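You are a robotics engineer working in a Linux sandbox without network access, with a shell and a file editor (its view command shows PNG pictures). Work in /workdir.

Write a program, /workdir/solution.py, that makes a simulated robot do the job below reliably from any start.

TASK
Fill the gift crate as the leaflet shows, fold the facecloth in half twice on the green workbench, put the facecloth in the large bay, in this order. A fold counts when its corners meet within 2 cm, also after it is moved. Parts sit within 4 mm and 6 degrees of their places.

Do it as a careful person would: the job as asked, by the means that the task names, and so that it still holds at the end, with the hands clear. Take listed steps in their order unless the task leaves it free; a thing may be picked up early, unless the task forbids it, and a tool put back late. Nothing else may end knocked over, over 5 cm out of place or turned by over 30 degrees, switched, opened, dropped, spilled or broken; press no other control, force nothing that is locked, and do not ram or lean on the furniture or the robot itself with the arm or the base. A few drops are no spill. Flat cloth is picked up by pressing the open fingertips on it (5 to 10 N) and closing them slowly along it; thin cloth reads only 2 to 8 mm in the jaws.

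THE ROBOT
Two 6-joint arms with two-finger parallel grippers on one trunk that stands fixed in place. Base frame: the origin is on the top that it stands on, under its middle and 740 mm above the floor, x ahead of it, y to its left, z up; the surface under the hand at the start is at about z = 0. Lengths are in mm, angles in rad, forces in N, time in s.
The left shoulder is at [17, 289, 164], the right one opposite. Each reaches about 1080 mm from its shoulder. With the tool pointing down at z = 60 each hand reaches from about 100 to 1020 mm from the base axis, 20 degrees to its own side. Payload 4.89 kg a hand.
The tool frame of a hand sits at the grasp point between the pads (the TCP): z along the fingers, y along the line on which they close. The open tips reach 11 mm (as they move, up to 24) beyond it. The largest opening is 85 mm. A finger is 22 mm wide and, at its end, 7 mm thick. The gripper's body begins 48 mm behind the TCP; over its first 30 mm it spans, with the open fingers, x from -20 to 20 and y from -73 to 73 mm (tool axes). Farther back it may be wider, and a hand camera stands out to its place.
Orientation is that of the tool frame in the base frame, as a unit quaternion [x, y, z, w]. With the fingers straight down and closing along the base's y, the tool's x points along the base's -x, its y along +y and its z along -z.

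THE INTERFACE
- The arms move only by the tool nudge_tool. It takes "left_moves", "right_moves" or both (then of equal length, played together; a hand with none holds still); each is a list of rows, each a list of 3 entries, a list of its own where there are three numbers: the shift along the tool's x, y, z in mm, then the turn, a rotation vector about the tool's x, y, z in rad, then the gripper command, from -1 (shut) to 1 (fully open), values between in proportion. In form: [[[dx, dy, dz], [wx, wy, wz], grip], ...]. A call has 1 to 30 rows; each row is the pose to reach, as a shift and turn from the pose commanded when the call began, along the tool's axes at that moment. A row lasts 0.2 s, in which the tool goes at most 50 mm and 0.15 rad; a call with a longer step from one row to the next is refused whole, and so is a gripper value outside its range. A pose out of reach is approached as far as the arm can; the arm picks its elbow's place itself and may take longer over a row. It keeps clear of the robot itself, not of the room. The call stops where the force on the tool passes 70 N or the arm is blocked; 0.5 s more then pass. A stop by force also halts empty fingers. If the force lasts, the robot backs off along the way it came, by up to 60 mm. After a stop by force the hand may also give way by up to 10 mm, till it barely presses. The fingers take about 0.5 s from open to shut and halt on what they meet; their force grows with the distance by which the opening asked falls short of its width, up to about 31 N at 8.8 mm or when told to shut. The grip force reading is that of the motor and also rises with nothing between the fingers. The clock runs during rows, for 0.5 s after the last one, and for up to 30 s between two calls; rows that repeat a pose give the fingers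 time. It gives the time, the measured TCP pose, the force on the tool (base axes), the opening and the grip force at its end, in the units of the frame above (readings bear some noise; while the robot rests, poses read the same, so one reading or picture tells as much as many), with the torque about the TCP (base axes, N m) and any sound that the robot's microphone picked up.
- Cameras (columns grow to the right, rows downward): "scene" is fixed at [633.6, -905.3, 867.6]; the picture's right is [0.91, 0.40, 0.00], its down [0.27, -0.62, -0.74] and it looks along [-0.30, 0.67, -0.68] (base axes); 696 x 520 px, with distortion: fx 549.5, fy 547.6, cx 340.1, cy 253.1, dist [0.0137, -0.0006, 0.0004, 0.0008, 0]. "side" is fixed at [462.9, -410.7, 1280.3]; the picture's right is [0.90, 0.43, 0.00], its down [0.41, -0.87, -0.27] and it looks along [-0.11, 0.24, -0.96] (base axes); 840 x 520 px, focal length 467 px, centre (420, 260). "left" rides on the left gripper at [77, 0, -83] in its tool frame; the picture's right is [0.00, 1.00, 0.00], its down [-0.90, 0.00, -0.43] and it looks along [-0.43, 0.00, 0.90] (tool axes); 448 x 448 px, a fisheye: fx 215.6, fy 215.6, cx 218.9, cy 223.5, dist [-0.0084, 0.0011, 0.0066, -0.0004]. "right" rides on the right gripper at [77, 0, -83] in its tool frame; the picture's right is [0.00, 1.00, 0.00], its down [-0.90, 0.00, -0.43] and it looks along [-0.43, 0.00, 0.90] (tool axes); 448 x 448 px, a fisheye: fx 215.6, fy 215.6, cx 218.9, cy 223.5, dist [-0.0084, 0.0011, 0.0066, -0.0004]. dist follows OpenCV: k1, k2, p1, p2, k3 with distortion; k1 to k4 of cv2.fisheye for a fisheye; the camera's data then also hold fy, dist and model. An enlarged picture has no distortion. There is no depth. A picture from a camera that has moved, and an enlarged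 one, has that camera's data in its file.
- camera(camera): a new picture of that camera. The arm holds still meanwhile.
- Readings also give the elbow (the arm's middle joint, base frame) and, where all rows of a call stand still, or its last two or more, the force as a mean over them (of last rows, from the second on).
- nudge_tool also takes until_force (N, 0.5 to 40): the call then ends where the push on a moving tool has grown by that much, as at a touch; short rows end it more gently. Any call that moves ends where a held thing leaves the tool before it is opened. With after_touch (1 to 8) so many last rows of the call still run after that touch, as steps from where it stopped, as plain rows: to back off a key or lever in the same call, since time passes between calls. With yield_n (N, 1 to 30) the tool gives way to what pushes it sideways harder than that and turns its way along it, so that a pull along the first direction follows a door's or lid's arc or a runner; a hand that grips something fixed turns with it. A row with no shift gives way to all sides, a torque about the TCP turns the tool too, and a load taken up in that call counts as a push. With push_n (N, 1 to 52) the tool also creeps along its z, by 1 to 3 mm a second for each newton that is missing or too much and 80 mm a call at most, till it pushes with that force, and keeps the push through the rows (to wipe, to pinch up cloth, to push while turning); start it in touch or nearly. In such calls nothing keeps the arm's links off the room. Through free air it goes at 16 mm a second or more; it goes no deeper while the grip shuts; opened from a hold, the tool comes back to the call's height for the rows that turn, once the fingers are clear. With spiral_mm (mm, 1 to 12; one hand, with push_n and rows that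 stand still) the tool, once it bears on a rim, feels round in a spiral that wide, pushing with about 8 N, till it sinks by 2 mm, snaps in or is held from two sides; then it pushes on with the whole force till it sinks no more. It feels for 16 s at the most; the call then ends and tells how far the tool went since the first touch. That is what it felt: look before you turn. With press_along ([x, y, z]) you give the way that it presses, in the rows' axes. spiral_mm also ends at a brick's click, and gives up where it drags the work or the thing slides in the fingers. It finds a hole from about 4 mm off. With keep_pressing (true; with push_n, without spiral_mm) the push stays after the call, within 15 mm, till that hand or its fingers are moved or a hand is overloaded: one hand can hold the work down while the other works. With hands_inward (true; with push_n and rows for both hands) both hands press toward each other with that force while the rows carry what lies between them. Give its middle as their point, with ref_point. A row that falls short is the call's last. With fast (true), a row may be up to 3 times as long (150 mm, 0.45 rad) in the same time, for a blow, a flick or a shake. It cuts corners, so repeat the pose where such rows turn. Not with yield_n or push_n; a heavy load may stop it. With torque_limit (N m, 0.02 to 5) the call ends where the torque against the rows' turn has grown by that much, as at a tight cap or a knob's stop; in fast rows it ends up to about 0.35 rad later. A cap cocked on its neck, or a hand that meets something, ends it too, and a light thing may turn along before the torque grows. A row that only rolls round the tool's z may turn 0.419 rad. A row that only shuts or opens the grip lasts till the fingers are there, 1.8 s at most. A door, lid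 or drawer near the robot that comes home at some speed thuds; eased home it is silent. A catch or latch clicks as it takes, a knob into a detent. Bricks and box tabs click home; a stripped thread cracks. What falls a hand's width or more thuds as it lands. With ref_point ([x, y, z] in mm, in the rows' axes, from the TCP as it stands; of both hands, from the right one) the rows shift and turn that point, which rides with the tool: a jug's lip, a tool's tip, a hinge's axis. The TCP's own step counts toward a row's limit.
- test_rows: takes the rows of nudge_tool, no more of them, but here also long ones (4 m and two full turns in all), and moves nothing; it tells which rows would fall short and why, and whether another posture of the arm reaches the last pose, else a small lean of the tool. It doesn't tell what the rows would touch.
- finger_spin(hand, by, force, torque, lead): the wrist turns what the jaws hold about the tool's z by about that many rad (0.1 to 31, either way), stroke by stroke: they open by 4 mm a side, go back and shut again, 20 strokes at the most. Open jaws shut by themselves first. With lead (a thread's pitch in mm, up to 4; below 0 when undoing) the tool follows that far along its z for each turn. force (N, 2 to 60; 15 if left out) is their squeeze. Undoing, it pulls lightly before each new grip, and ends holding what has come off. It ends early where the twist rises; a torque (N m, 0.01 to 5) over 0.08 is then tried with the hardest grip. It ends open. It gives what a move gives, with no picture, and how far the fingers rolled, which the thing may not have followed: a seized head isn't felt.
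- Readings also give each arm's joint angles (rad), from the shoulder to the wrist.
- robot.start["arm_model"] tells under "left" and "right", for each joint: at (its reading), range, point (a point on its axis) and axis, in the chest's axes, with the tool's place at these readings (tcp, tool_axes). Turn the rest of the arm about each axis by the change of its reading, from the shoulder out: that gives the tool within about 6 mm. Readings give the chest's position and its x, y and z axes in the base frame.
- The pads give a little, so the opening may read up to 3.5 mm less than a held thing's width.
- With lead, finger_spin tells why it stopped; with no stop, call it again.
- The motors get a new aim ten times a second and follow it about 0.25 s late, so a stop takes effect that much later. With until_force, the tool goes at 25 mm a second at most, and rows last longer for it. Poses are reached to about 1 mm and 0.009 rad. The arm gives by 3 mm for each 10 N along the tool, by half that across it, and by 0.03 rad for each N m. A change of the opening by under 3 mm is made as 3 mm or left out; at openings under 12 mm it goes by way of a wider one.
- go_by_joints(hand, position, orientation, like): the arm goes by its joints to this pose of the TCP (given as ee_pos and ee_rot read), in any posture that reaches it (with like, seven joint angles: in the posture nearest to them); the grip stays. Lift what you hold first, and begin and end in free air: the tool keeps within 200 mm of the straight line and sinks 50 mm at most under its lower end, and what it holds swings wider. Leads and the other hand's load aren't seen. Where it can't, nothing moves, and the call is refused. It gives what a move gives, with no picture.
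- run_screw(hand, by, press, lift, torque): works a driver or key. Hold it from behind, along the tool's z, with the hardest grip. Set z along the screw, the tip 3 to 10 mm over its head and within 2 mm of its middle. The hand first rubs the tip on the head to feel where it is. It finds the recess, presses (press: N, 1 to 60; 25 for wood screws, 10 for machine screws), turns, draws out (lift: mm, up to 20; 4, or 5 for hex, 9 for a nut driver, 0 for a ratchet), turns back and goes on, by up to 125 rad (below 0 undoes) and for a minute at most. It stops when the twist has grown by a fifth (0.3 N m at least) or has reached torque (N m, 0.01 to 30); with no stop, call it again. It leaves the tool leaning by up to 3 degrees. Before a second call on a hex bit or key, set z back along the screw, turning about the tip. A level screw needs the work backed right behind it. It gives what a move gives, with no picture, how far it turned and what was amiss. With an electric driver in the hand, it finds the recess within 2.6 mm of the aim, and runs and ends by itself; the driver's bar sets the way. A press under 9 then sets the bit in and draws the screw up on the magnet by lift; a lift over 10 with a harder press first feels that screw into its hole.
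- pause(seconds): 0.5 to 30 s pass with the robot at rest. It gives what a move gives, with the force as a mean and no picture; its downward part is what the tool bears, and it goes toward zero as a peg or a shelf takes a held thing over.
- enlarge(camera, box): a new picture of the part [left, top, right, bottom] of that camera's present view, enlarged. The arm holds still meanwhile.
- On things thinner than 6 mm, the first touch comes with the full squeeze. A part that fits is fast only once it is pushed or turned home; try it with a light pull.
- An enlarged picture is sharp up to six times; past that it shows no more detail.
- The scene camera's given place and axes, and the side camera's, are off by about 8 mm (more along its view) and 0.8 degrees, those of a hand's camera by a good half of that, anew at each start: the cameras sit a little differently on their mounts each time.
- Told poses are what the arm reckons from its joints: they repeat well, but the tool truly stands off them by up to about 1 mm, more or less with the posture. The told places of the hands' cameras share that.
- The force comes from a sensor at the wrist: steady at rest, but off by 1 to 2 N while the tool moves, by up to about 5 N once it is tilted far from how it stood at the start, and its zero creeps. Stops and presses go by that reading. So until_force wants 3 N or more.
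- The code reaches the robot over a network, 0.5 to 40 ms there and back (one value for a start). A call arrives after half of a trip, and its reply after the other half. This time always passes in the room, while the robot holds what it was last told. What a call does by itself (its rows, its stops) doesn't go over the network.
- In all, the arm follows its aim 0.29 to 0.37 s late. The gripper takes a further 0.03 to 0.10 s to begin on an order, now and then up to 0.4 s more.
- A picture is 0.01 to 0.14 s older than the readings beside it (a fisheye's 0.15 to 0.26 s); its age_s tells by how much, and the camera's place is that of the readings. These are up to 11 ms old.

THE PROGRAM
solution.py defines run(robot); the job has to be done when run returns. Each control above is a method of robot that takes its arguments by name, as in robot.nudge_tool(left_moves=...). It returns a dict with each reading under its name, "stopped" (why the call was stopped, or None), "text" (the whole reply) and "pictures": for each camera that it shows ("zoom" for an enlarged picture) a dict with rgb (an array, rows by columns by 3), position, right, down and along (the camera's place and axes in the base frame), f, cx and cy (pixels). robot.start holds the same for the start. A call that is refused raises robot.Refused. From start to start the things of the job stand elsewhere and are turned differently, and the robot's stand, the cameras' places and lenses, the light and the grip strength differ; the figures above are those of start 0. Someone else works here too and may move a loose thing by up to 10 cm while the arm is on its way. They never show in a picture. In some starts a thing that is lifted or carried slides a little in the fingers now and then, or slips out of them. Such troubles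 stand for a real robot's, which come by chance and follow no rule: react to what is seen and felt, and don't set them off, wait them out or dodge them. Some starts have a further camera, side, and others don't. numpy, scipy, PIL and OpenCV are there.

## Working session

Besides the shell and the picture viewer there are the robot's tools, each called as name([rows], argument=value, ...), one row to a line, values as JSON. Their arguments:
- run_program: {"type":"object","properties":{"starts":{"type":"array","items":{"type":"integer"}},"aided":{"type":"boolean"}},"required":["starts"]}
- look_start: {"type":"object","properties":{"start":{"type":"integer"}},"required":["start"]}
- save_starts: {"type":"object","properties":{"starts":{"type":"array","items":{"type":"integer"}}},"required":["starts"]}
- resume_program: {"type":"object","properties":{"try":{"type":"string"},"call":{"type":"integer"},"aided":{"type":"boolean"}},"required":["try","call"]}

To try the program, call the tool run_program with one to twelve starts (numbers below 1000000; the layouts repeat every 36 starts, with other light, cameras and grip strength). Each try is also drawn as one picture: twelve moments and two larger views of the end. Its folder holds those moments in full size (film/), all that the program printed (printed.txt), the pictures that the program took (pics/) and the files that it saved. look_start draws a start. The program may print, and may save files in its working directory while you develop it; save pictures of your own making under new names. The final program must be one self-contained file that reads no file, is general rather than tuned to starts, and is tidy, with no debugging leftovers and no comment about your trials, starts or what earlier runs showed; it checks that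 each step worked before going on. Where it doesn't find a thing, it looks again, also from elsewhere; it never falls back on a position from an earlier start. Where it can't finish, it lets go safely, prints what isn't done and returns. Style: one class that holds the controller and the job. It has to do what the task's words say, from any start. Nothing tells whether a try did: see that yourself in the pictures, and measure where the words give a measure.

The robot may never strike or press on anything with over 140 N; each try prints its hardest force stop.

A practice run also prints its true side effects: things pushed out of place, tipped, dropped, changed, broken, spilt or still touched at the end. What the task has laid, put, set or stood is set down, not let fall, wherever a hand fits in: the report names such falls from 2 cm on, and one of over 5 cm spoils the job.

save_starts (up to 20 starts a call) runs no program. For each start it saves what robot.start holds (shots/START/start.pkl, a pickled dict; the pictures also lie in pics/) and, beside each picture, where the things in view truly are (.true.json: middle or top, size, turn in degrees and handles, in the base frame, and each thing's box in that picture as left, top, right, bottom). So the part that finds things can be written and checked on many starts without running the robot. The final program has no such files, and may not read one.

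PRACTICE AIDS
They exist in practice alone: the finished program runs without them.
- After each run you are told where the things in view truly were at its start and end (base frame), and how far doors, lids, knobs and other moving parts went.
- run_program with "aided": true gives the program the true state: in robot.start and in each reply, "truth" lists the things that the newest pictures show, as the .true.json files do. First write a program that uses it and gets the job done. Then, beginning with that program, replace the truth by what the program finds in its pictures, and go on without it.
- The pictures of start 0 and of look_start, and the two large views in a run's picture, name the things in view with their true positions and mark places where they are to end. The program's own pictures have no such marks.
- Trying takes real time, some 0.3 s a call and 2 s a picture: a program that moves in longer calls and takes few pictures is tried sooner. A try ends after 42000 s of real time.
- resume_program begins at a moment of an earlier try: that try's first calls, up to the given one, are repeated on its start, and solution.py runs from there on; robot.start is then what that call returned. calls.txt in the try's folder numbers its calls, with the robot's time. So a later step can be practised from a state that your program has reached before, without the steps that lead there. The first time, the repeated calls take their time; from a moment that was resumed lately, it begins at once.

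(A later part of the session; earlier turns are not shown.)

```bash
cd /workdir; ls runs/059_start0 | grep -v "^v\|^state"; python3 tools/dr.py 059 | tail -5; grep -h "PRINT" runs/059_start*/log.txt | sed -E 's/the (long divider|short divider|pink bottle|teal flask|orange bottle|purple jar|blue bottle)/X/' | sort | uniq -c | sort -rn | cut -c1-140; sed -n 1,350p parts/40_cloth.py
```

```text
calls.txt
film
film.png
log.txt
pics
printed.txt
solution.py
start.pkl
   ok short 127 [-98,26,81]
   ok short 228 [-46,74,104]
   ok pink 212 [-139,-287,201]
   ok teal 97. [-46,-51,209]
   ok blue 91. [6,-106,202]
     40 PRINT Trying again: the right arm was stopped: scripted
     10 PRINT The job is done.
      8 PRINT Trying again: the other hand cannot get at the part as it was held
      6 PRINT Trying again: the left arm was stopped: scripted
      6 PRINT Trying again: X is no longer where it was seen
      3 PRINT Trying again: the right arm was stopped: stopped in row 4 (right hand): the held thing left the tool; the commanded pose is no
      3 PRINT Trying again: scripted
      3 PRINT Trying again: no clear way for the left arm
      3 PRINT Trying again: X has swung in the fingers
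      2 PRINT Trying again: the fingers did not get X
      1 PRINT Trying again: the right arm was stopped: stopped in row 9 (right hand): the held thing left the tool; the commanded pose is no
      1 PRINT Trying again: the right arm was stopped: stopped in row 19 (right hand): the held thing left the tool; the commanded pose is n
      1 PRINT Trying again: the right arm was stopped: stopped in row 18 (right hand): the held thing left the tool; the commanded pose is n
      1 PRINT Trying again: the right arm was stopped: stopped in row 15 (right hand): the held thing left the tool; the commanded pose is n
      1 PRINT Trying again: the right arm was stopped: stopped in row 1 (right hand): the held thing left the tool; the commanded pose is no
      1 PRINT Trying again: the left arm was stopped: stopped in row 7 (left hand): the held thing left the tool; the commanded pose is now 
      1 PRINT Trying again: the left arm was stopped: stopped in row 5 (left hand): the arm was blocked (upper arm on something outside); th
      1 PRINT Trying again: the left arm was stopped: stopped in row 1 (right hand): the held thing left the tool; the commanded pose is now
      1 PRINT Trying again: something is under X
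      1 PRINT Trying again: X was in the way
      1 PRINT Trying again: X cannot be made out in the fingers

    # ------------------------------------------------------------------ seeing the cloth

    def find_cloth(self):
        """The middle of the cloth, searched for from one place after another."""
        for eye in ((480.0, 330.0), (560.0, 150.0), (420.0, 520.0), (520.0, -80.0)):
            self.travel("left", self.over("left", eye, 540.0, 0.0, 0.3), gap=FULL_GAP)
            view = self.look("left")
            self.widen_bench(view)
            for pixels in self.blobs(view, "pink", 7000.0, 150000.0):
                return self.on_level(view, pixels.mean(axis=0), 10.0) * [1.0, 1.0, 0.0]
        raise RuntimeError("the facecloth was not found")

    def cloth_outline(self, view, level):
        """The outline of the cloth on a level, anticlockwise in steps of 2 mm; None unless the view shows all of it."""
        pink = cv2.resize(self.shade(view, "pink"), None, fx=2, fy=2, interpolation=cv2.INTER_LINEAR) > 0.5
        contours = cv2.findContours(cv2.morphologyEx(pink.astype(np.uint8), cv2.MORPH_OPEN, np.ones((3, 3))),
                                    cv2.RETR_EXTERNAL, cv2.CHAIN_APPROX_NONE)[0]
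        if not contours:
            return None
        outline = self.on_level(view, (max(contours, key=cv2.contourArea)[:, 0] - 0.5) / 2, level)
        area = cv2.contourArea(outline[:, :2].astype(np.float32), True)
        if abs(area) < 7000.0 or not self.visible(view, outline).all():
            return None
        outline = ndimage.gaussian_filter1d(outline[::int(np.sign(area))], 1.5, axis=0, mode="wrap") * [1.0, 1.0, 0.0]
        closed = np.r_[outline, outline[:1]]
        run = np.r_[0.0, np.cumsum(np.linalg.norm(np.diff(closed, axis=0), axis=1))]
        return np.stack([np.interp(np.arange(0.0, run[-1], 2.0), run, column) for column in closed.T], axis=1)

    def see_cloth(self, half=230.0, level=4.0):
        """Look at the cloth from above and give its outline."""
        self.park("right")
        for _ in range(4):
            middle = self.find_cloth() if self.cloth is None else self.cloth
            eyes = [middle + [x, 0.0, z] for z in (500.0, 440.0) for x in (0.0, -60.0, 60.0, -120.0)]
            views = self.look_from("left", eyes, self.patch(middle, half, half), 0.0)
            outline = self.cloth_outline(views[0], level) if views else None
            self.cloth = None if outline is None else (outline.min(axis=0) + outline.max(axis=0)) / 2
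            if outline is not None and np.linalg.norm(self.cloth - middle) < 70.0:
                return outline
            half = 270.0
        raise RuntimeError("the facecloth cannot be made out")

    def tip(self, outline, index):
        """An outline at one of its places: the lines to both sides, and how much it looks like a corner of the cloth."""
        sides, crookedness = {}, 0.0
        for sense in (1, -1):
            points = outline[(index + sense * np.arange(3, 24)) % len(outline)]
            way = np.linalg.svd(points - points.mean(axis=0), full_matrices=False)[2][0]
            sides[sense] = way * np.sign(way @ (points[-1] - points[0]))
            crookedness += np.std(points @ np.cross(UP, way))
        angle = (self.bearing(sides[-1]) - self.bearing(sides[1])) % (2 * np.pi)
        return {"index": index, "point": outline[index], "sides": sides, "angle": angle,
                "merit": -abs(angle - np.pi / 2) - 0.3 * crookedness}

    @staticmethod
    def inner_angles(outline):
        angles = 0.0
        for steps in (6, 14):
            ahead, behind = np.roll(outline, -steps, axis=0) - outline, np.roll(outline, steps, axis=0) - outline
            angles = angles + (np.arctan2(behind[:, 1], behind[:, 0]) - np.arctan2(ahead[:, 1], ahead[:, 0])) % (2 * np.pi) / 2
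        return angles

    def cloth_tips(self, outline):
        """The pointed places of an outline, the likeliest corner first."""
        angles = self.inner_angles(outline)
        indices = np.flatnonzero((angles == ndimage.minimum_filter1d(angles, 21, mode="wrap")) & (angles < 2.45))
        return sorted((self.tip(outline, index) for index in indices), key=lambda tip: -tip["merit"])

    def neighbours(self, outline):
        """Pairs of places that may be the two ends of one edge, the likeliest first; the outline runs from the one to the other.

        A hem that lies free is as long as the cloth is wide, and has no notch where other folds come over it.
        """
        tips, pairs, notches = self.cloth_tips(outline), [], np.maximum(self.inner_angles(outline) - np.pi - 0.2, 0.0)
        ends = list(itertools.permutations(tips, 2))
        ends += [(tip, self.tip(outline, (tip["index"] + sense * 125) % len(outline)))[::sense] for tip in tips[:2] for sense in (1, -1)]
        for first, second in ends:
            steps = np.arange(1 + (second["index"] - first["index"]) % len(outline))
            if 130.0 < np.linalg.norm(second["point"] - first["point"]) < CLOTH_SIDE + 25.0:
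                worse, better = sorted((first["merit"], second["merit"]))
                pairs.append((0.7 * worse + 1.5 * better - abs(2.0 * len(steps) - CLOTH_SIDE) / 70.0
                              - 2.0 * notches[(first["index"] + steps) % len(outline)].max(), first, second))
        return [pair[1:] for pair in sorted(pairs, key=lambda pair: -pair[0])]

    @staticmethod
    def share(outline):
        """How much of the spread cloth's area an outline covers."""
        return cv2.contourArea(outline[:, :2].astype(np.float32)) / CLOTH_SIDE**2

    @staticmethod
    def rectangle(outline):
        """The places where an outline comes nearest to the corners of its bounding rectangle, and how well it fills that."""
        points = outline[:, :2].astype(np.float32)
        frame = cv2.minAreaRect(points)
        indices = np.sort(cdist(cv2.boxPoints(frame), points).argmin(axis=1))
        return outline[indices], cv2.contourArea(points) / np.prod(frame[1])

    # ------------------------------------------------------------------ handling the cloth with both hands

    def pinch_place(self, tip, sense, inset):
        """Where the fingers pinch near a tip, and the way along the held edge, which leaves the tip in this sense."""
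        along = tip["sides"][sense]
        inward = self.turn(UP * sense * np.arctan2(inset, PINCH_ASIDE) * min(tip["angle"] / (np.pi / 2), 1.0)) @ along
        return tip["point"] + np.hypot(PINCH_ASIDE, inset) * inward, along

    def pinch_pose(self, hand, place, along, lean, tilt, flip=0):
        """The pose with the shut fingertips at a place, closing across a way, leant and then tilted."""
        axes = self.turn([*tilt, 0.0]) @ self.axes(self.at(place, None, self.bearing(along) + flip * np.pi, lean))
        return self.pose_of(hand, place - self.tip_reach(0.0) * axes[:, 2], axes)

    def cloth_room(self, hand, pose):
        return self.clearance(hand, pose, PINCH_GAP - 8.0, pinching=True)

    def leans(self, hand, place, along, free):
        """The leans that a hand may take: to pinch, or where its tilt is not free, only such as keep its fingertips level."""
        leans = [np.zeros(2)] + [self.lean_to(along, angle) for angle in (0.15, -0.15, 0.3, -0.3, 0.45, -0.45, 0.6, -0.6)]
        if free and place[2] > 50.0:
            leans += [self.lean_to(place - self.base(hand), angle) for angle in (0.15, 0.3, 0.45, 0.6)]
        if free and place[2] > 0.0:
            leans += [lean + self.lean_to(np.cross(UP, along), tilt) for lean in leans[:7] for tilt in (0.25, -0.25)]
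        return leans

    def stance(self, places, flips):
        """Poses of the hands for these places, ways and tilts, leant as little as will do; None if no lean helps."""
        options = [[(lean @ lean, hand, self.pinch_pose(hand, place, along, lean, tilt, flips[hand]), {}) for lean in self.leans(hand, place, along, not tilt.any())]
                   for hand, (place, along, tilt) in places.items()]
        for choice in sorted(itertools.product(*options), key=lambda choice: sum(option[0] for option in choice)):
            for _, hand, pose, known in choice:
                if not known:
                    known.update(clear=self.cloth_room(hand, pose) > 5.0, arm=self.arm_spheres(hand, pose, PINCH_GAP))
            if all(option[3]["clear"] for option in choice) and (len(choice) < 2 or self.spheres_apart(choice[0][3]["arm"], choice[1][3]["arm"]) > 32.0):
                return {hand: pose for _, hand, pose, _ in choice}
        return None

    def stances(self, stations, flips):
        """The stances at a row of stations; None unless they and the ways between them are clear."""
        found = []
        for places in stations:
            found.append(self.stance(places, flips))
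            if found[-1] is None:
                return None
        for before, after in zip(found, found[1:]):
            if any(abs(after[hand][5] - pose[5]) > np.pi for hand, pose in before.items()):
                return None
            for share in (0.25, 0.5, 0.75):
                poses = {hand: pose + share * (after[hand] - pose) for hand, pose in before.items()}
                if (min(self.cloth_room(hand, pose) for hand, pose in poses.items()) < 2.0
                        or (len(poses) > 1 and self.arms_apart(poses, PINCH_GAP) < 24.0)):
                    return None
        return found

    def edge(self, corners):
        """The edge from one corner to the next, as its middle and heading; ahead of it, to its left, lies the cloth."""
        return np.r_[(corners[0][:2] + corners[1][:2]) / 2, self.bearing(corners[1] - corners[0])]

    def by_edge(self, edge, along=0.0, ahead=0.0, height=0.0):
        return np.r_[edge[:2], height] + along * self.heading(edge[2]) + ahead * self.heading(edge[2] + np.pi / 2)

    def moved_edge(self, edge, along=0.0, ahead=0.0, turn=0.0):
        return np.r_[self.by_edge(edge, along, ahead)[:2], edge[2] + turn]

    def blend(self, first, second, share):
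        return first + share * (np.r_[second[:2], self.wrap(second[2], first[2])] - first)

    def station(self, offsets, edge, ahead, height, tilt=0.0):
        """The places of hands at these offsets along an edge, so far ahead of it and above it, with the fingertips swung ahead by the tilts."""
        return {hand: (self.by_edge(edge, offset, ahead, height), -np.copysign(1.0, offset) * self.heading(edge[2]),
                       self.lean_to(self.heading(edge[2] + np.pi / 2), angle))
                for (hand, offset), angle in zip(offsets.items(), np.broadcast_to(tilt, len(offsets)))}

    def plan_lead(self, stations, holding=False):
        """Stances for a row of stations, with the hands turned as they hold the cloth or else so that they lean least; None if there are none."""
        plans = filter(None, (self.stances(stations, dict(zip(HANDS, flips))) for flips in itertools.product((0, 1), repeat=2)))
        plans = [plan for plan in plans if not holding or all(abs(pose[5] - self.pose(hand)[5]) < 1.5 for hand, pose in plan[0].items())]
        return min(plans, default=None, key=lambda plan: sum(np.linalg.norm(pose[3:5]) for stance in plan for pose in stance.values()))

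    def in_reach(self, stances):
        """Whether the robot itself finds that its hands can go through these stances from where they stand."""
        moves = {}
        for hand in stances[0]:
            place, axes = self.tool(hand)
            moves[hand + "_moves"] = [self.row(hand, axes.T @ (stance[hand][:3] - place), Rotation.from_matrix(axes.T @ self.axes(stance[hand])).as_rotvec())
                                      for stance in stances]
        try:
            return "every row is in reach" in self.robot.test_rows(**moves)["text"]
        except self.robot.Refused:
            return False

    def begin_lead(self, plans, gap):
        """Bring the open hands over the start of the first of these plans that the robot can follow, and give that plan."""
        for plan in itertools.islice(plans, 6):
            self.come_over(plan["stances"][1], gap)
            if self.in_reach(plan["stances"]):
                return plan
        raise RuntimeError("the hands cannot take the facecloth where it lies")

    def course(self, hand, stations, lean, flip):
        """One hand's poses at a row of stations with one lean throughout, and its arm all along the way; None unless that is clear."""
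        poses = [self.pinch_pose(hand, place, along, self.lean_to(along, lean), tilt, flip) for place, along, tilt in (places[hand] for places in stations)]
        way = poses[::-1] + [pose + share * (after - pose) for pose, after in zip(poses, poses[1:]) for share in (1 / 3, 2 / 3)]
        if np.abs(np.diff(poses, axis=0)[:, 5]).max() > np.pi or not all(self.cloth_room(hand, pose) > 4.0 for pose in way):
            return None
        return {"hand": hand, "lean": lean, "poses": poses, "arms": [self.arm_spheres(hand, pose, PINCH_GAP) for pose in way]}

    def steady_leads(self, stations):
        """Rows of stances for a row of stations in which each hand keeps its lean, the least leant first."""
        options = []
        for hand in list(stations[0])[::-1]:
            courses = (self.course(hand, stations, lean, flip) for lean in (0.0, 0.15, -0.15, 0.3, -0.3, 0.45, -0.45, 0.6, -0.6) for flip in (0, 1))
            options.insert(0, list(filter(None, courses)))
            if not options[0]:
                return
        for choice in sorted(itertools.product(*options), key=lambda choice: sum(course["lean"]**2 for course in choice)):
            if len(choice) < 2 or all(self.spheres_apart(*arms) > 26.0 for arms in zip(choice[0]["arms"], choice[1]["arms"])):
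                yield [{course["hand"]: course["poses"][number] for course in choice} for number in range(len(stations))]

    def station_room(self, places):
        """The room of both arms at a station, with the leans that suit best."""
        options = []
        for hand, (place, along, tilt) in places.items():
            poses = {lean: self.pinch_pose(hand, place, along, self.lean_to(along, lean), tilt) for lean in (0.0, 0.2, 0.45)}
            options.append([(self.clearance(hand, pose, PINCH_GAP), lean, self.arm_spheres(hand, pose, PINCH_GAP)) for lean, pose in poses.items()])
        return max(min(left[0], right[0], self.spheres_apart(left[2], right[2]) - 25.0) - 10.0 * (left[1] + right[1])
                   if min(left[0], right[0]) > -50.0 else -100.0 for left, right in itertools.product(*options))

    def bench_free(self, line, depth):
        """How much bare bench lies around cloth of this depth that is laid ahead of a line."""
        others = np.r_[self.obstacles["crate"][::3], self.obstacles["leaflet"][:29], self.obstacles["leaflet"][28:260:29], self.rings([(0.0, 110.0)]) + self.base("left")]
        half, axes, middle = np.array([CLOTH_SIDE / 2, depth / 2]), self.turn(UP * line[2]), self.by_edge(line, 0.0, depth / 2)
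        return min(self.bench_room(middle + self.patch(0.0, *half) @ axes.T), (np.abs((others - middle) @ axes)[:, :2] - half).max(axis=1).min())

    def lane_station(self, lane, width, along, height):
        """Both hands across a lane, the right one near its edge."""
        return self.station({"left": width, "right": -0.0}, self.moved_edge(lane, along, PINCH_ASIDE, np.pi / 2), 0.0, height)

    def choose_lane(self):
        """The line on the left of the crate beside which the cloth can lie flat with the most room for both arms."""
        options = []
        for x, angle in itertools.product(np.arange(380.0, 560.0, 20.0), (0.0, -0.2, -0.4, -0.6, -0.8)):
            lanes = [np.array([x, self.things["crate"]["place"][1] + y, angle]) for y in np.arange(130.0, 340.0, 5.0)]
            for lane in [lane for lane in lanes if self.bench_free(lane, CLOTH_SIDE) > 15.0][:10:3]:
                room = 20.0
                for along, height in ((135.0, 0.0), (-115.0, 0.0), (175.0, 280.0), (-115.0, 90.0)):
                    room = min(room, self.station_room(self.lane_station(lane, CLOTH_SIDE - 2 * PINCH_ASIDE, along, height))) if room > -15.0 else room
                free = min(self.bench_free(lane, CLOTH_SIDE), 55.0)
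                options.append((room + 0.5 * free - np.linalg.norm(lane[:2] - self.base("right")[:2]) / 40.0, lane))
        if not options:
            raise RuntimeError("there is no room on the bench to fold the facecloth")
        return max(options, key=lambda option: option[0])[1]

    def strip_fits(self, hem):
        """Whether the hands can finish the first fold and make the second with the lower hem on this line."""
        return any(self.second_folds(self.ahead_of(hem, CLOTH_SIDE, 143.0))) and bool(self.plan_lead(self.return_path(hem)))

    def strip_lines(self):
        """Lines on the left of the crate along which the hems can lie after the first fold, the roomiest first."""
        options = []
        for x, angle in itertools.product(np.arange(320.0, 520.0, 20.0), (0.0, -0.2, -0.4, -0.6, -0.8)):
            lines = [np.array([x, self.things["crate"]["place"][1] + y, angle]) for y in np.arange(130.0, 340.0, 5.0)]
            for line in [line for line in lines if self.bench_free(line, CLOTH_SIDE / 2) > 26.0][:7:3]:
                stations = [self.station({"left": 50.0, "right": -50.0}, self.moved_edge(line, along, CLOTH_SIDE / 4, np.pi / 2), 0.0, height, LAYERS_TILT)
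                            for along, height in ((CLOTH_SIDE / 2 - 11.0, 0.0), (-CLOTH_SIDE / 2, 50.0))]
                room = min(self.station_room(places) for places in stations + self.return_path(line)[-2:-1])
                free = min(self.bench_free(line, CLOTH_SIDE / 2), 45.0)
                options.append((min(room, 40.0) + free - np.linalg.norm(line[:2] - self.base("right")[:2]) / 40.0, line))
        for _, line in sorted(options, key=lambda option: -option[0])[:16]:
            if all(self.strip_fits(self.moved_edge(line, *off)) for off in ((0.0, -8.0), (-10.0, 0.0), (10.0, 0.0), (0.0, 8.0), (0.0, 0.0))):
                yield line

    def make_room_to_fold(self):
        """Choose where to fold. If the leaflet would be in the way there, it is slid to the right, just past the foot of that arm."""
        spots = [np.array([self.base("right")[0] + 178.0, self.leaflet_home[1] - aside, 0.0]) for aside in (110.0, 180.0, 50.0, 240.0)]
        for spot in [self.leaflet_home] + spots:
            if not self.leaflet_is_at(spot):
                leaflet, way = self.things["leaflet"], self.leaflet_way(spot)
                self.note_leaflet(spot)
                enough = way and len(list(itertools.islice(self.strip_lines(), 3))) == 3
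                self.note("leaflet", leaflet)
                if not enough or not self.slide_leaflet(spot):
                    continue
            self.strips = list(itertools.islice(self.strip_lines(), 4))
            if len(self.strips) > 2:
                break
        self.strips = self.strips or list(itertools.islice(self.strip_lines(), 4))
        if not self.strips:
            raise RuntimeError("there is no room on the bench to fold the facecloth")
        self.lane = self.choose_lane()

    def lead(self, stances, step=22.0):
        paths = {hand: [self.pose(hand)] for hand in stances[0]}
        for stance, (hand, path) in itertools.product(stances, paths.items()):
            path.append(self.near(stance[hand], path[-1]))
        if not self.drive({hand: path[1:] for hand, path in paths.items()}, step=step):
            raise RuntimeError(f"the arms were stopped: {self.now['stopped']}")

    def carry(self, stances, step=22.0):
        self.lead(stances, step)
        if any(self.opening(hand) < 1.0 for hand in stances[0]):
            raise RuntimeError("the fingers do not hold the facecloth")

    def moved(self, stance, shift):
        return {hand: self.shifted(pose, shift) for hand, pose in stance.items()}

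    def come_over(self, high, gap):
        for hand in high:
            self.travel(hand, high[hand], gap=gap)

    def touch(self, low):
        """Bring the open fingertips down on the cloth."""
        self.lead([self.moved(low, UP * 30.0)], 30.0)
        for hand, pose in low.items():
            self.move(hand, self.near(self.shifted(pose, -UP * 12.0), self.pose(hand)), step=4.0, until_force=4.0)

    def work_jaws(self, hands, gap, still, **options):
        """Open or shut the fingers slowly; the finger on one side stays where it is."""
        moves, first = {hand + "_moves": [] for hand in hands}, dict(self.gap)
        for share, hand in itertools.product(np.arange(-3, 13) / 8, hands):
            self.gap[hand] = first[hand] + (gap - first[hand]) * float(np.clip(share - 0.125, 0.0, 1.0))
            shift = np.sign(self.tool(hand)[1][:, 1] @ still) * (first[hand] - gap) / 2
            moves[hand + "_moves"].append(self.row(hand, (0.0, np.clip(share, 0.0, 1.0) * shift, 0.0)))
        if self.call("nudge_tool", **moves, **options)["stopped"]:
            self.set_gap(hands, gap, rows=2)

    def release_path(self, line, ahead, height, way=1.0):
        """Stops that set a held edge down at a place before a line, and then sweep the flap that was in the fingers onward."""
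        return [(line, ahead + way * onward, height + rise) for onward, rise in ((0.0, 0.0), (14.0, 1.0), (26.0, 14.0), (28.0, 85.0))]

    def lay_down(self, stances):
        """Go through stances that end with those of a release path, and let the cloth go on the way."""
        self.lead(stances[:-3], 12.0)
        self.set_gap(list(stances[0]), RELEASE_GAP, rows=3)
        self.lead(stances[-3:], 12.0)

    def spread_path(self, width, shorter=0.0):
        """Stations that hang the cloth over the far end of the lane and draw it down along that."""
        length = CLOTH_SIDE - PINCH_INSET - PINCH_GAP / 2
        path = ((shorter - 25.0, length + 50.0), (shorter - 20.0, length + 8.0), (0.42 * length + shorter / 2, 0.8 * length), (0.75 * length, 0.52 * length),
                (length - 12.0, 55.0), (length + 10.0, 25.0), (length + 30.0, 50.0), (length + 30.0, 110.0))
        return [self.lane_station(self.lane, width, CLOTH_SIDE / 2 + 6.0 - along, height) for along, height in path]

    def spread_plans(self, pairs, peel):
        """Plans to lift the cloth by the edge between a pair of tips and to hang it over the lane, from where it can be drawn down."""
        wide = CLOTH_SIDE - 2 * PINCH_ASIDE
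        inset, creep, tilt = (HEM_REACH - PINCH_GAP / 2, PINCH_GAP / 2, -0.08) if peel else (PINCH_INSET, 0.0, 0.0)
        for (first, second), crossed in itertools.product(pairs, (1, -1)):
            places = (self.pinch_place(first, 1, inset), self.pinch_place(second, -1, inset))
            width = np.linalg.norm(places[0][0] - places[1][0])
            across = crossed * (places[1][0] - places[0][0]) @ self.heading(self.lane[2] + np.pi / 2) / width
            grips = dict(zip(HANDS[::-crossed], places))
```

```bash
cd /workdir; sed -n 350,710p parts/40_cloth.py
```

```text
            grips = dict(zip(HANDS[::-crossed], places))
            inward = np.cross(UP, places[1][0] - places[0][0])
            start = [{hand: (grips[hand][0] + UP * height, grips[hand][1], self.lean_to(inward, tilt)) for hand in HANDS} for height in (0.0, 90.0)]
            for along, shorter in ((0.0, 0.0), (70.0, 50.0)) if across > -0.5 and self.plan_lead(start) else ():
                hanging = [self.lane_station(self.lane, apart, along, wide + 30.0) for apart in (width, wide)]
                stances = self.plan_lead(start + hanging + self.spread_path(wide, shorter))
                if stances and all(self.cloth_room(hand, pose) > 2.0 for hand, pose in self.moved(stances[0], creep * self.unit(inward)).items()):
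                    yield {"stances": stances, "along": along, "width": width, "inward": inward}
                    break

    def spread(self, pairs, peel):
        """Lift the cloth by an edge, pull that straight and draw the cloth down in the lane.

        A pinch takes all layers. To peel, one fingertip rests on the uppermost layer while the other pushes its edge up against it.
        """
        plan = self.begin_lead(self.spread_plans(pairs, peel), PINCH_GAP)
        self.touch(plan["stances"][0])
        if peel:
            self.work_jaws(HANDS, 0.0, plan["inward"], push_n=PINCH_FORCE)
        else:
            self.set_gap(HANDS, 0.0, rows=5, push_n=PINCH_FORCE)
        self.carry(plan["stances"][1:2])
        self.carry(plan["stances"][2:3])
        across, pose, wide = self.heading(self.lane[2] + np.pi / 2), self.pose("left"), CLOTH_SIDE - 2 * PINCH_ASIDE
        self.move("left", self.shifted(pose, (wide + 45.0 - plan["width"]) * across), step=5.0, until_force=4.0)
        width = plan["width"] + (self.pose("left") - pose)[:3] @ across - 6.0
        hanging = [self.lane_station(self.lane, width, plan["along"], wide + 30.0)]
        plans = (self.plan_lead(hanging + self.spread_path(width, shorter), holding=True) for shorter in (0.0, 30.0, 60.0, 100.0))
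        stances = next((stances for stances in plans if stances and self.in_reach(stances)), None)
        if stances is None:
            raise RuntimeError("the hands cannot draw the facecloth down")
        self.lead(stances[:-2])
        self.set_gap(HANDS, PINCH_GAP, rows=2)
        self.lead(stances[-2:])
        self.cloth, self.peeled = self.by_edge(self.lane, 0.0, CLOTH_SIDE / 2), peel

    def into_lane(self, outline, outward):
        """Ways that draw a tip of the cloth across the lane, for the tip that is farthest out in a direction first; the last takes an edge."""
        middle = self.by_edge(self.lane, 0.0, CLOTH_SIDE / 2)
        starts = [np.r_[tip["point"][:2], self.bearing(tip["sides"][1] + tip["sides"][-1]) - np.pi / 2]
                  for tip in sorted(self.cloth_tips(outline), key=lambda tip: -tip["point"] @ outward)]
        for start, beyond in itertools.product(starts + [self.edge(self.facing(outline, outline.mean(axis=0) - middle))], (140.0, 70.0, 0.0)):
            yield start, self.moved_edge(np.r_[middle[:2], start[2]], 0.0, beyond)

    def tug_plans(self, ways):
        for start, end in ways:
            rise = 1.0 if self.crate_depth(self.by_edge(start)[None], CRATE_HALF[:2]) > 0.0 else 0.0
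            path = [(start, 12.0, 13.0 * rise), (start, 12.0, 90.0 + 30.0 * rise), (start, 60.0, 85.0 + 60.0 * rise),
                    (self.blend(start, end, 0.6), 0.0, 120.0 + 60.0 * rise), *self.release_path(end, 0.0, 25.0)]
            for stances in itertools.islice(self.steady_leads([self.station({"left": 0.0}, *stop) for stop in path]), 1):
                yield {"stances": stances, "inward": self.heading(start[2] + np.pi / 2)}

    def tug(self, ways):
        """The left hand peels the cloth up at an edge and draws that over the rest to another line."""
        plan = self.begin_lead(self.tug_plans(ways), PINCH_GAP)
        self.touch(plan["stances"][0])
        self.work_jaws(["left"], 0.0, plan["inward"], push_n=6.0)
        self.carry(plan["stances"][2:4], 18.0)
        self.lay_down(plan["stances"][4:])
        self.cloth = self.by_edge(self.lane, 0.0, CLOTH_SIDE / 2)

    def let_cloth_go(self):
        """Set the cloth down on the bare bench, wherever the hands have got to with it, and take them off it."""
        poses = {hand: self.pose(hand) for hand in HANDS if self.gap[hand] == 0.0}
        if poses:
            way = self.by_edge(self.lane, 0.0, CLOTH_SIDE / 2) - np.mean(list(poses.values()), axis=0)[:3]
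            for share in (0.0, 0.3, 0.6, 1.0):
                low = {hand: self.at(pose[:3] + share * way, 55.0, pose[5]) for hand, pose in poses.items()}
                if all(self.clearance(hand, pose) > 10.0 for hand, pose in low.items()):
                    break
            self.drive({hand: [self.at(low[hand], max(pose[2], 120.0), pose[5], pose[3:5]), low[hand]] for hand, pose in poses.items()}, step=22.0)
            self.set_gap(list(poses), PINCH_GAP, rows=2)
        for hand in HANDS:
            if self.pose(hand)[2] < 130.0:
                self.move(hand, self.at(self.pose(hand), 150.0, self.pose(hand)[5]), step=25.0)

    def corner_near(self, view, guess, outward, level=4.0):
        """The outermost point of the cloth in a level direction, near a guess; None if no corner is seen there."""
        span = np.arange(-55.0, 56.0)
        points = guess + np.stack(np.broadcast_arrays(span[:, None], span[None, :], level), axis=-1)
        pink = ndimage.binary_opening(self.sample(self.shade(view, "pink"), self.project(view, points)) > 0.5, np.ones((3, 3)))
        labels = ndimage.label(pink)[0]
        pink &= labels == np.bincount(labels[pink], minlength=1).argmax()
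        if not 0.02 < pink.mean() < 0.75:
            return None
        corner = points[pink][np.argsort(points[pink] @ outward)[-8:]].mean(axis=0) * [1.0, 1.0, 0.0]
        return corner if np.abs(corner - guess).max() < 50.0 and self.visible(view, corner + self.patch(0.0, 8.0, 8.0)).all() else None

    def top_corner(self, view, corner, ways, level):
        """The corner of the uppermost layer near a corner whose sides run these ways: going outward, the light first drops at its edges."""
        span, offsets, slopes = np.arange(-40.0, 90.0, 0.5), np.arange(-35.0, 45.0, 0.5), np.linspace(-0.3, 0.3, 21)
        points = corner + UP * level + span[:, None, None] * ways[0] + span[None, :, None] * ways[1]
        cloth = ndimage.binary_closing(self.shade(view, "pink") > 0.3, np.ones((7, 7)))
        light = np.log(self.sample((view["rgb"][..., 0] * (0.6 + 0.4 * cloth)).astype(np.float32), self.project(view, points)) + 8.0)
        light[~self.visible(view, points)] = np.nan
        drops = [np.nan_to_num(ndimage.gaussian_filter(image, (1.7, 2.0), order=(1, 0))) for image in (light, light.T)]
        found = np.zeros(2)
        for run in (np.arange(26.0, 50.0), np.arange(8.0, 34.0), np.arange(4.0, 24.0)):
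            edges = []
            for drop, begin in zip(drops, found[::-1]):
                lines = np.broadcast_arrays(begin + run, offsets[:, None, None] + slopes[:, None] * (run - run.mean()))
                strengths = np.percentile(self.sample(drop, 2.0 * (np.stack(lines, axis=-1) - span[0])), 35, axis=2)
                best = strengths.max(axis=1)
                peaks = np.flatnonzero((best == ndimage.maximum_filter1d(best, 9)) & (best > 0.016))
                if not len(peaks):
                    return None
                edges.append(offsets[peaks[-1]] - slopes[strengths[peaks[-1]].argmax()] * min(run.mean(), 400.0 / run.mean()))
            found = np.array(edges)
        return corner + found @ ways

    def see_corner(self, corners, number, level):
        """A corner of the folded cloth from close above: that of its uppermost layer, and then those that stand out farthest."""
        corner, ways = corners[number], np.array([self.unit(corners[(number + step) % 4] - corners[number]) for step in (1, -1)])
        eyes = [corner + inward * ways.sum(axis=0) + UP * height for height in (225.0, 275.0) for inward in (0.0, 25.0, -25.0)]
        for view in self.look_from("left", eyes, self.patch(corner + 10.0 * ways.sum(axis=0), 75.0, 75.0), 0.0):
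            found = [self.top_corner(view, corner, ways, 1.5 * level + 3.0)]
            found += [self.corner_near(view, corner, -self.heading(angle)[:2] @ ways, level) for angle in (0.4, np.pi / 4, np.pi / 2 - 0.4)]
            if all(point is not None for point in found):
                return np.array(found)
        self.cloth = None
        raise RuntimeError("the facecloth does not lie as it did")

    def see_ends(self, hands, ends, level, within):
        """The ends of an edge of the cloth, as these hands see them near where they are expected; one that is hidden goes by the other."""
        edge, shifts = self.edge(ends), []
        for hand, end, sign in zip(hands, ends, (-1.0, 1.0)):
            found = self.corner_near(self.look(hand, end, 60.0), end, self.by_edge(edge, sign, -1.0) - self.by_edge(edge), level)
            shifts.append(None if found is None or np.linalg.norm(found - end) > within else found - end)
        self.report("ends", ends, shifts)
        seen = [shift for shift in shifts if shift is not None]
        if not seen:
            self.cloth = None
            raise RuntimeError("the facecloth does not lie as it did")
        return ends + [seen[0] if shift is None else shift for shift in shifts]

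    def ahead_of(self, line, width, depth):
        """The corners of cloth that lies ahead of a line, from the edge on that line on."""
        return np.array([self.by_edge(line, along * width / 2, ahead * depth) for along, ahead in ((-1, 0), (1, 0), (1, 1), (-1, 1))])

    def free_hem(self, outline):
        """The ends of the far hem, if the cloth is spread and that hem lies free; else None. A hem that was peeled up must have fallen flat again."""
        if self.share(outline) > (0.955 if self.peeled else 0.64):
            for first, second in itertools.permutations([tip for tip in self.cloth_tips(outline) if tip["merit"] > -0.45], 2):
                hem, run = second["point"] - first["point"], 2.0 * ((second["index"] - first["index"]) % len(outline))
                if CLOTH_SIDE - 15.0 < np.linalg.norm(hem) and run < CLOTH_SIDE + 16.0 and self.unit(hem) @ self.heading(self.lane[2] + np.pi / 2) > 0.85:
                    return np.array([first["point"], second["point"]])
        return None

    def hem_stations(self, stops, slack=0.0):
        half = (CLOTH_SIDE - slack) / 2 - PINCH_ASIDE - 1.0
        return [self.station({"left": -half, "right": half}, *stop) for stop in stops]

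    def return_path(self, hem):
        """Stations that bring the held hem back onto the lower one."""
        line = self.moved_edge(hem, -HEM_SHIFT)
        return self.hem_stations([(line, 115.0, 88.0), (line, HEM_FLAP + 20.0, 50.0), *self.release_path(line, HEM_FLAP, 14.5, -1.0)], HEM_SLACK)

    def return_stances(self, ends):
        stances = self.plan_lead(self.return_path(self.edge(ends)), holding=True)
        if stances is None:
            raise RuntimeError("the hands cannot lay the hem down")
        return stances

    def landing_path(self, line):
        """Stations that lay the lower half of the hanging cloth down from a line."""
        hanging = CLOTH_SIDE - HEM_REACH - 5.0
        return self.hem_stations([(line, ahead, hanging + rise) for ahead, rise in ((-8.0, 50.0), (-10.0, 6.0), (90.0, -38.0), (140.0, -95.0), (145.0, -145.0))])

    def first_folds(self, ends):
        """Plans to lift the cloth by the hem between these ends, lay its lower half down from a line and bring the hem back to that."""
        start, reach, half = self.edge(ends[::-1]), PINCH_GAP / 2 - HEM_REACH, np.linalg.norm(ends[1] - ends[0]) / 2 - PINCH_ASIDE
        for line in self.strips:
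            path = [(start, reach, 0.0), (start, reach, 90.0), (self.blend(start, line, 0.33), -10.0, 190.0), (self.blend(start, line, 0.67), -10.0, 270.0)]
            stances = self.plan_lead([self.station({"left": -half, "right": half}, *stop) for stop in path] + self.landing_path(line) + self.return_path(line))
            if stances:
                yield {"stances": stances, "line": line}

    def land(self, line, stances):
        """Lay the lower half of the hanging cloth down until its hem lies straight, near enough to a line; gives that hem's ends."""
        aim = line
        for _ in range(4):
            self.carry(stances, 18.0)
            ends = self.see_ends(HANDS, self.ahead_of(line, CLOTH_SIDE, 0.0)[:2], 4.0, 48.0)
            if np.linalg.norm(ends[1] - ends[0]) > CLOTH_SIDE - 14.0 and self.strip_fits(self.edge(ends)):
                return ends
            aim = aim + np.clip(line - self.edge(ends), -15.0, 15.0) * [1.0, 1.0, 0.0]
            stances = self.plan_lead(self.landing_path(aim)[2::-2] + self.landing_path(aim)[1:], holding=True) or []
            if not stances:
                break
        raise RuntimeError("the lower hem does not come to lie as it should")

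    def first_fold(self, ends):
        """Fold the cloth to a strip; gives the ends of its lower hem."""
        plan = self.begin_lead(self.first_folds(ends), PINCH_GAP)
        stances = plan["stances"]
        shifts = self.see_ends(HANDS[::-1], ends, 4.0, 16.0) - ends
        self.touch({hand: self.shifted(stances[0][hand], shift) for hand, shift in zip(HANDS[::-1], shifts)})
        self.work_jaws(HANDS, 0.0, self.heading(self.edge(ends)[2] + np.pi / 2), push_n=PINCH_FORCE)
        self.carry(stances[1:2])
        self.carry(stances[2:5])
        lower = self.land(plan["line"], stances[5:9])
        self.carry(self.return_stances(lower)[:2], 14.0)
        lower = self.see_ends(HANDS, lower, 4.0, 14.0)
        self.lay_down(self.return_stances(lower)[1:])
        self.cloth = self.by_edge(self.edge(lower), 0.0, CLOTH_SIDE / 4)
        return lower

    def second_folds(self, corners):
        """Plans to lead the far end of the strip in an arc onto its near end. Its hems run from the first corner to the second."""
        width = np.linalg.norm(corners[2] + corners[3] - corners[0] - corners[1]) / 2
        goal, start = (self.moved_edge(np.r_[end[:2], self.bearing(corners[1] - corners[0]) + np.pi / 2], width / 2) for end in corners[:2])
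        offsets, reach = {"left": width / 2 - PINCH_ASIDE + 2.0, "right": PINCH_ASIDE - width / 2}, STRIP_REACH - PINCH_GAP / 2
        path = [(start, reach, 0.0), (start, reach, 80.0), (start, STRIP_REACH + 20.0, 45.0), (start, 95.0, 88.0), (start, 155.0, 106.0),
                (start, 215.0, 90.0), (goal, -STRIP_FLAP - 20.0, 58.0), *self.release_path(goal, -STRIP_FLAP, 24.0)]
        for stances in itertools.islice(self.steady_leads([self.station(offsets, *stop, LAYERS_TILT) for stop in path]), 2):
            yield {"stances": stances, "start": start}

    def second_fold(self, corners):
        """Fold the strip in half. If the hand at the hems has got only one of them, the end is laid back, which gives False."""
        plan, inward = self.begin_lead(self.second_folds(corners), PINCH_GAP), self.unit(corners[0] - corners[1])
        stances = plan["stances"]
        self.see_ends(("right", "left"), corners[1:3], 8.0, 25.0)
        self.touch(stances[0])
        self.work_jaws(HANDS, 0.0, inward, push_n=PINCH_FORCE)
        self.lead(stances[2:4], 16.0)
        if self.opening("right") < TWO_LAYERS or self.opening("left") < 1.0:
            back = self.release_path(plan["start"], PINCH_GAP / 2 - 2.0, 15.0, -1.0)
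            self.lay_down([stances[2]] + [self.moved(stances[0], ahead * inward + height * UP) for _, ahead, height in back])
            return False
        self.carry(stances[4:7], 16.0)
        self.lay_down(stances[7:])
        self.cloth = (3.0 * (corners[0] + corners[3]) + corners[1] + corners[2]) / 8.0
        return True

    def facing(self, outline, way):
        """The corners of the cloth, beginning with those of the edge that faces a way."""
        corners = self.rectangle(outline)[0]
        return np.roll(corners, -np.argmax((corners + np.roll(corners, -1, axis=0)) @ way), axis=0)

    def as_tips(self, first, second):
        """The ends of a straight edge as a pair of tips."""
        along = self.unit(second - first)
        return tuple({"point": point, "sides": {1: along, -1: -along}, "angle": np.pi / 2} for point in (first, second))

    def fold_twice(self, hem, allowed):
        """Make both folds and give the corners of the folded cloth, those of the second crease first.

        Where the cloth's own corners lie farther apart than allowed, or will after the second fold, it is spread again, which gives None.
        """
        lower = self.first_fold(hem)
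        along = self.unit(lower[1] - lower[0])
        ahead = np.cross(UP, along)
        for last in (False, False, False, True):
            outline = self.see_cloth(level=8.0)
            corners = self.facing(outline, -ahead)
            seen = np.array([self.see_corner(corners, number, 8.0) for number in (0, 1)])
            upper = seen[:, 0]
            apart = max(np.linalg.norm(upper - lower + np.outer([0.0, HEM_SHIFT + HEM_SLACK / 2], along), axis=1))
            strayed = max(cdist(points, [points[0], end]).min(axis=1).max() for points, end in zip(seen, lower))
            self.report("strip", lower, upper, apart, strayed)
            if last or self.share(outline) < 0.465 or not self.accept("strip", max(apart, 1.5 * strayed), allowed):
                self.spread([self.as_tips(*upper)], peel=True)
                return None
            if self.second_fold(np.r_[lower + np.outer((upper - lower) @ ahead / 2, ahead), corners[2:]]):
                break
        outline = self.see_cloth(level=15.0)
        corners = self.facing(outline, along)
        points = np.r_[self.see_corner(corners, 3, 15.0), lower[:1], upper[:1]]
        self.report("packet", points, cdist(points, points).max())
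        if not self.accept("packet", cdist(points, points).max(), allowed + 13.0):
            self.tug(self.into_lane(outline, -along - ahead))
            return None
        return corners

    def accept(self, stage, apart, allowed):
        return apart <= allowed

    def fold_cloth(self):
        """Spread the cloth until a hem lies free, and fold it twice. Gives the corners of the folded cloth, those of the second crease first."""
        allowed, failures, heaps = 16.5, 0, 0
        for attempt in range(36):
            try:
                outline = self.see_cloth()
                hem = None if failures else self.free_hem(outline)
                on_crate = self.crate_depth(outline, CRATE_HALF[:2]).max() > 10.0
                heaps = heaps + 1 if self.share(outline) < 0.6 else 0
                if hem is not None:
                    heaps = 1
                    corners = self.fold_twice(hem, allowed)
                    if corners is not None:
                        return corners
                    allowed += 0.75 if allowed < 20.0 else 3.0
                elif failures % 3 == 2 or on_crate or heaps % 6 == 5:
                    self.tug(self.into_lane(outline, self.heading(2.4 * attempt * (not on_crate) - np.pi / 2)))
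                else:
                    pairs, skipped = self.neighbours(outline)[:5], max(heaps - 2, 0) // 2 % 3
                    self.spread(pairs[skipped:] + pairs[:skipped], peel=heaps > 0 and heaps % 2 == 0)
                failures = 0
            except RuntimeError as trouble:
                print("Trying again:", trouble)
                failures += 1
                self.let_cloth_go()
        raise RuntimeError("the facecloth could not be folded neatly")

    def put_away_plans(self, corners):
        """Plans to take the folded cloth by the crease between its first two corners and trail it over the left wall into the large bay."""
        crate, start = self.things["crate"], self.moved_edge(self.edge(corners), 0.0, PACKET_REACH)
        wall = np.r_[self.placed(crate, [LARGE_BAY[0], CRATE_HALF[1], 0.0])[:2], self.bearing(crate["axes"][:, 0])]
        entry, open_place = self.moved_edge(wall, 0.0, 65.0), self.moved_edge(start, 0.0, -PACKET_GAP / 2)
        path = [(open_place, 0.0, 0.0), (open_place, 0.0, 90.0), (start, -8.0, 28.0), (self.blend(start, entry, 0.5), 0.0, 30.0), (entry, 0.0, 36.0),
                (wall, 30.0, 64.0), (wall, -20.0, 66.0), (wall, -65.0, 52.0), (wall, -105.0, 36.0),
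                (wall, -145.0, CRATE_FLOOR + 23.0), (wall, -152.0, CRATE_FLOOR + 37.0), (wall, -152.0, 120.0)]
        for hand in HANDS:
            stations = [self.station({hand: 0.0}, *stop, LAYERS_TILT) for stop in path]
            yield from ({"stances": stances} for stances in itertools.islice(self.steady_leads(stations), 3))

    def put_away(self, corners):
        """The inner fingertip holds the folded cloth down while the outer one turns its crease up against it; then it is trailed into the bay."""
        stances = self.begin_lead(self.put_away_plans(corners), PACKET_GAP)["stances"]
        hand, = stances[0]
        self.see_ends((hand, hand), corners[:2], 15.0, 16.0)
        self.touch(stances[0])
        self.work_jaws([hand], 0.0, self.heading(self.edge(corners)[2] + np.pi / 2), push_n=16.0)
        self.carry(stances[2:5], 14.0)
        self.carry(stances[5:9], 12.0)
        self.carry(stances[9:10], 12.0)
        self.set_gap(hand, 44.0, rows=3)
        self.lead(stances[10:], 16.0)
        self.cloth = self.placed(self.things["crate"], [LARGE_BAY[0], 0.0, 0.0]) * [1.0, 1.0, 0.0]

    def crate_depth(self, points, half, middle=0.0):
        """How far points lie inside a rectangle in the crate."""
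        crate = self.things["crate"]
        return (half - np.abs(((points - crate["place"]) @ crate["axes"])[:, :2] - [middle, 0.0])).min(axis=1)

    def place_cloth(self, corners, allowed):
        """Put the folded cloth into the large bay. True if it is then seen there with its corners no farther apart than allowed."""
        for _ in range(3):
            try:
                self.find_crate_again("left")
                self.put_away(corners)
            except RuntimeError as trouble:
                print("Trying again:", trouble)
                self.let_cloth_go()
            outline = self.see_cloth(level=16.0)
            if self.rectangle(outline)[1] < 0.82 or not 0.19 < self.share(outline) < 0.32:
                return False
            if self.crate_depth(outline, LARGE_BAY[1:], LARGE_BAY[0]).min() > -5.0:
                corners = self.facing(outline, -self.things["crate"]["axes"][:, 1])
                try:
                    seen = self.see_corner(corners, 3, CRATE_FLOOR + 15.0)
                except RuntimeError:
                    return self.rectangle(outline)[1] > 0.86
                self.report("bay", seen, cdist(seen, seen).max())
                return self.accept("bay", cdist(seen, seen).max(), allowed)
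            if self.crate_depth(outline, CRATE_HALF[:2]).max() > 0.0:
                return False
            corners = self.facing(outline, corners[0] - corners[3])
        return False
```

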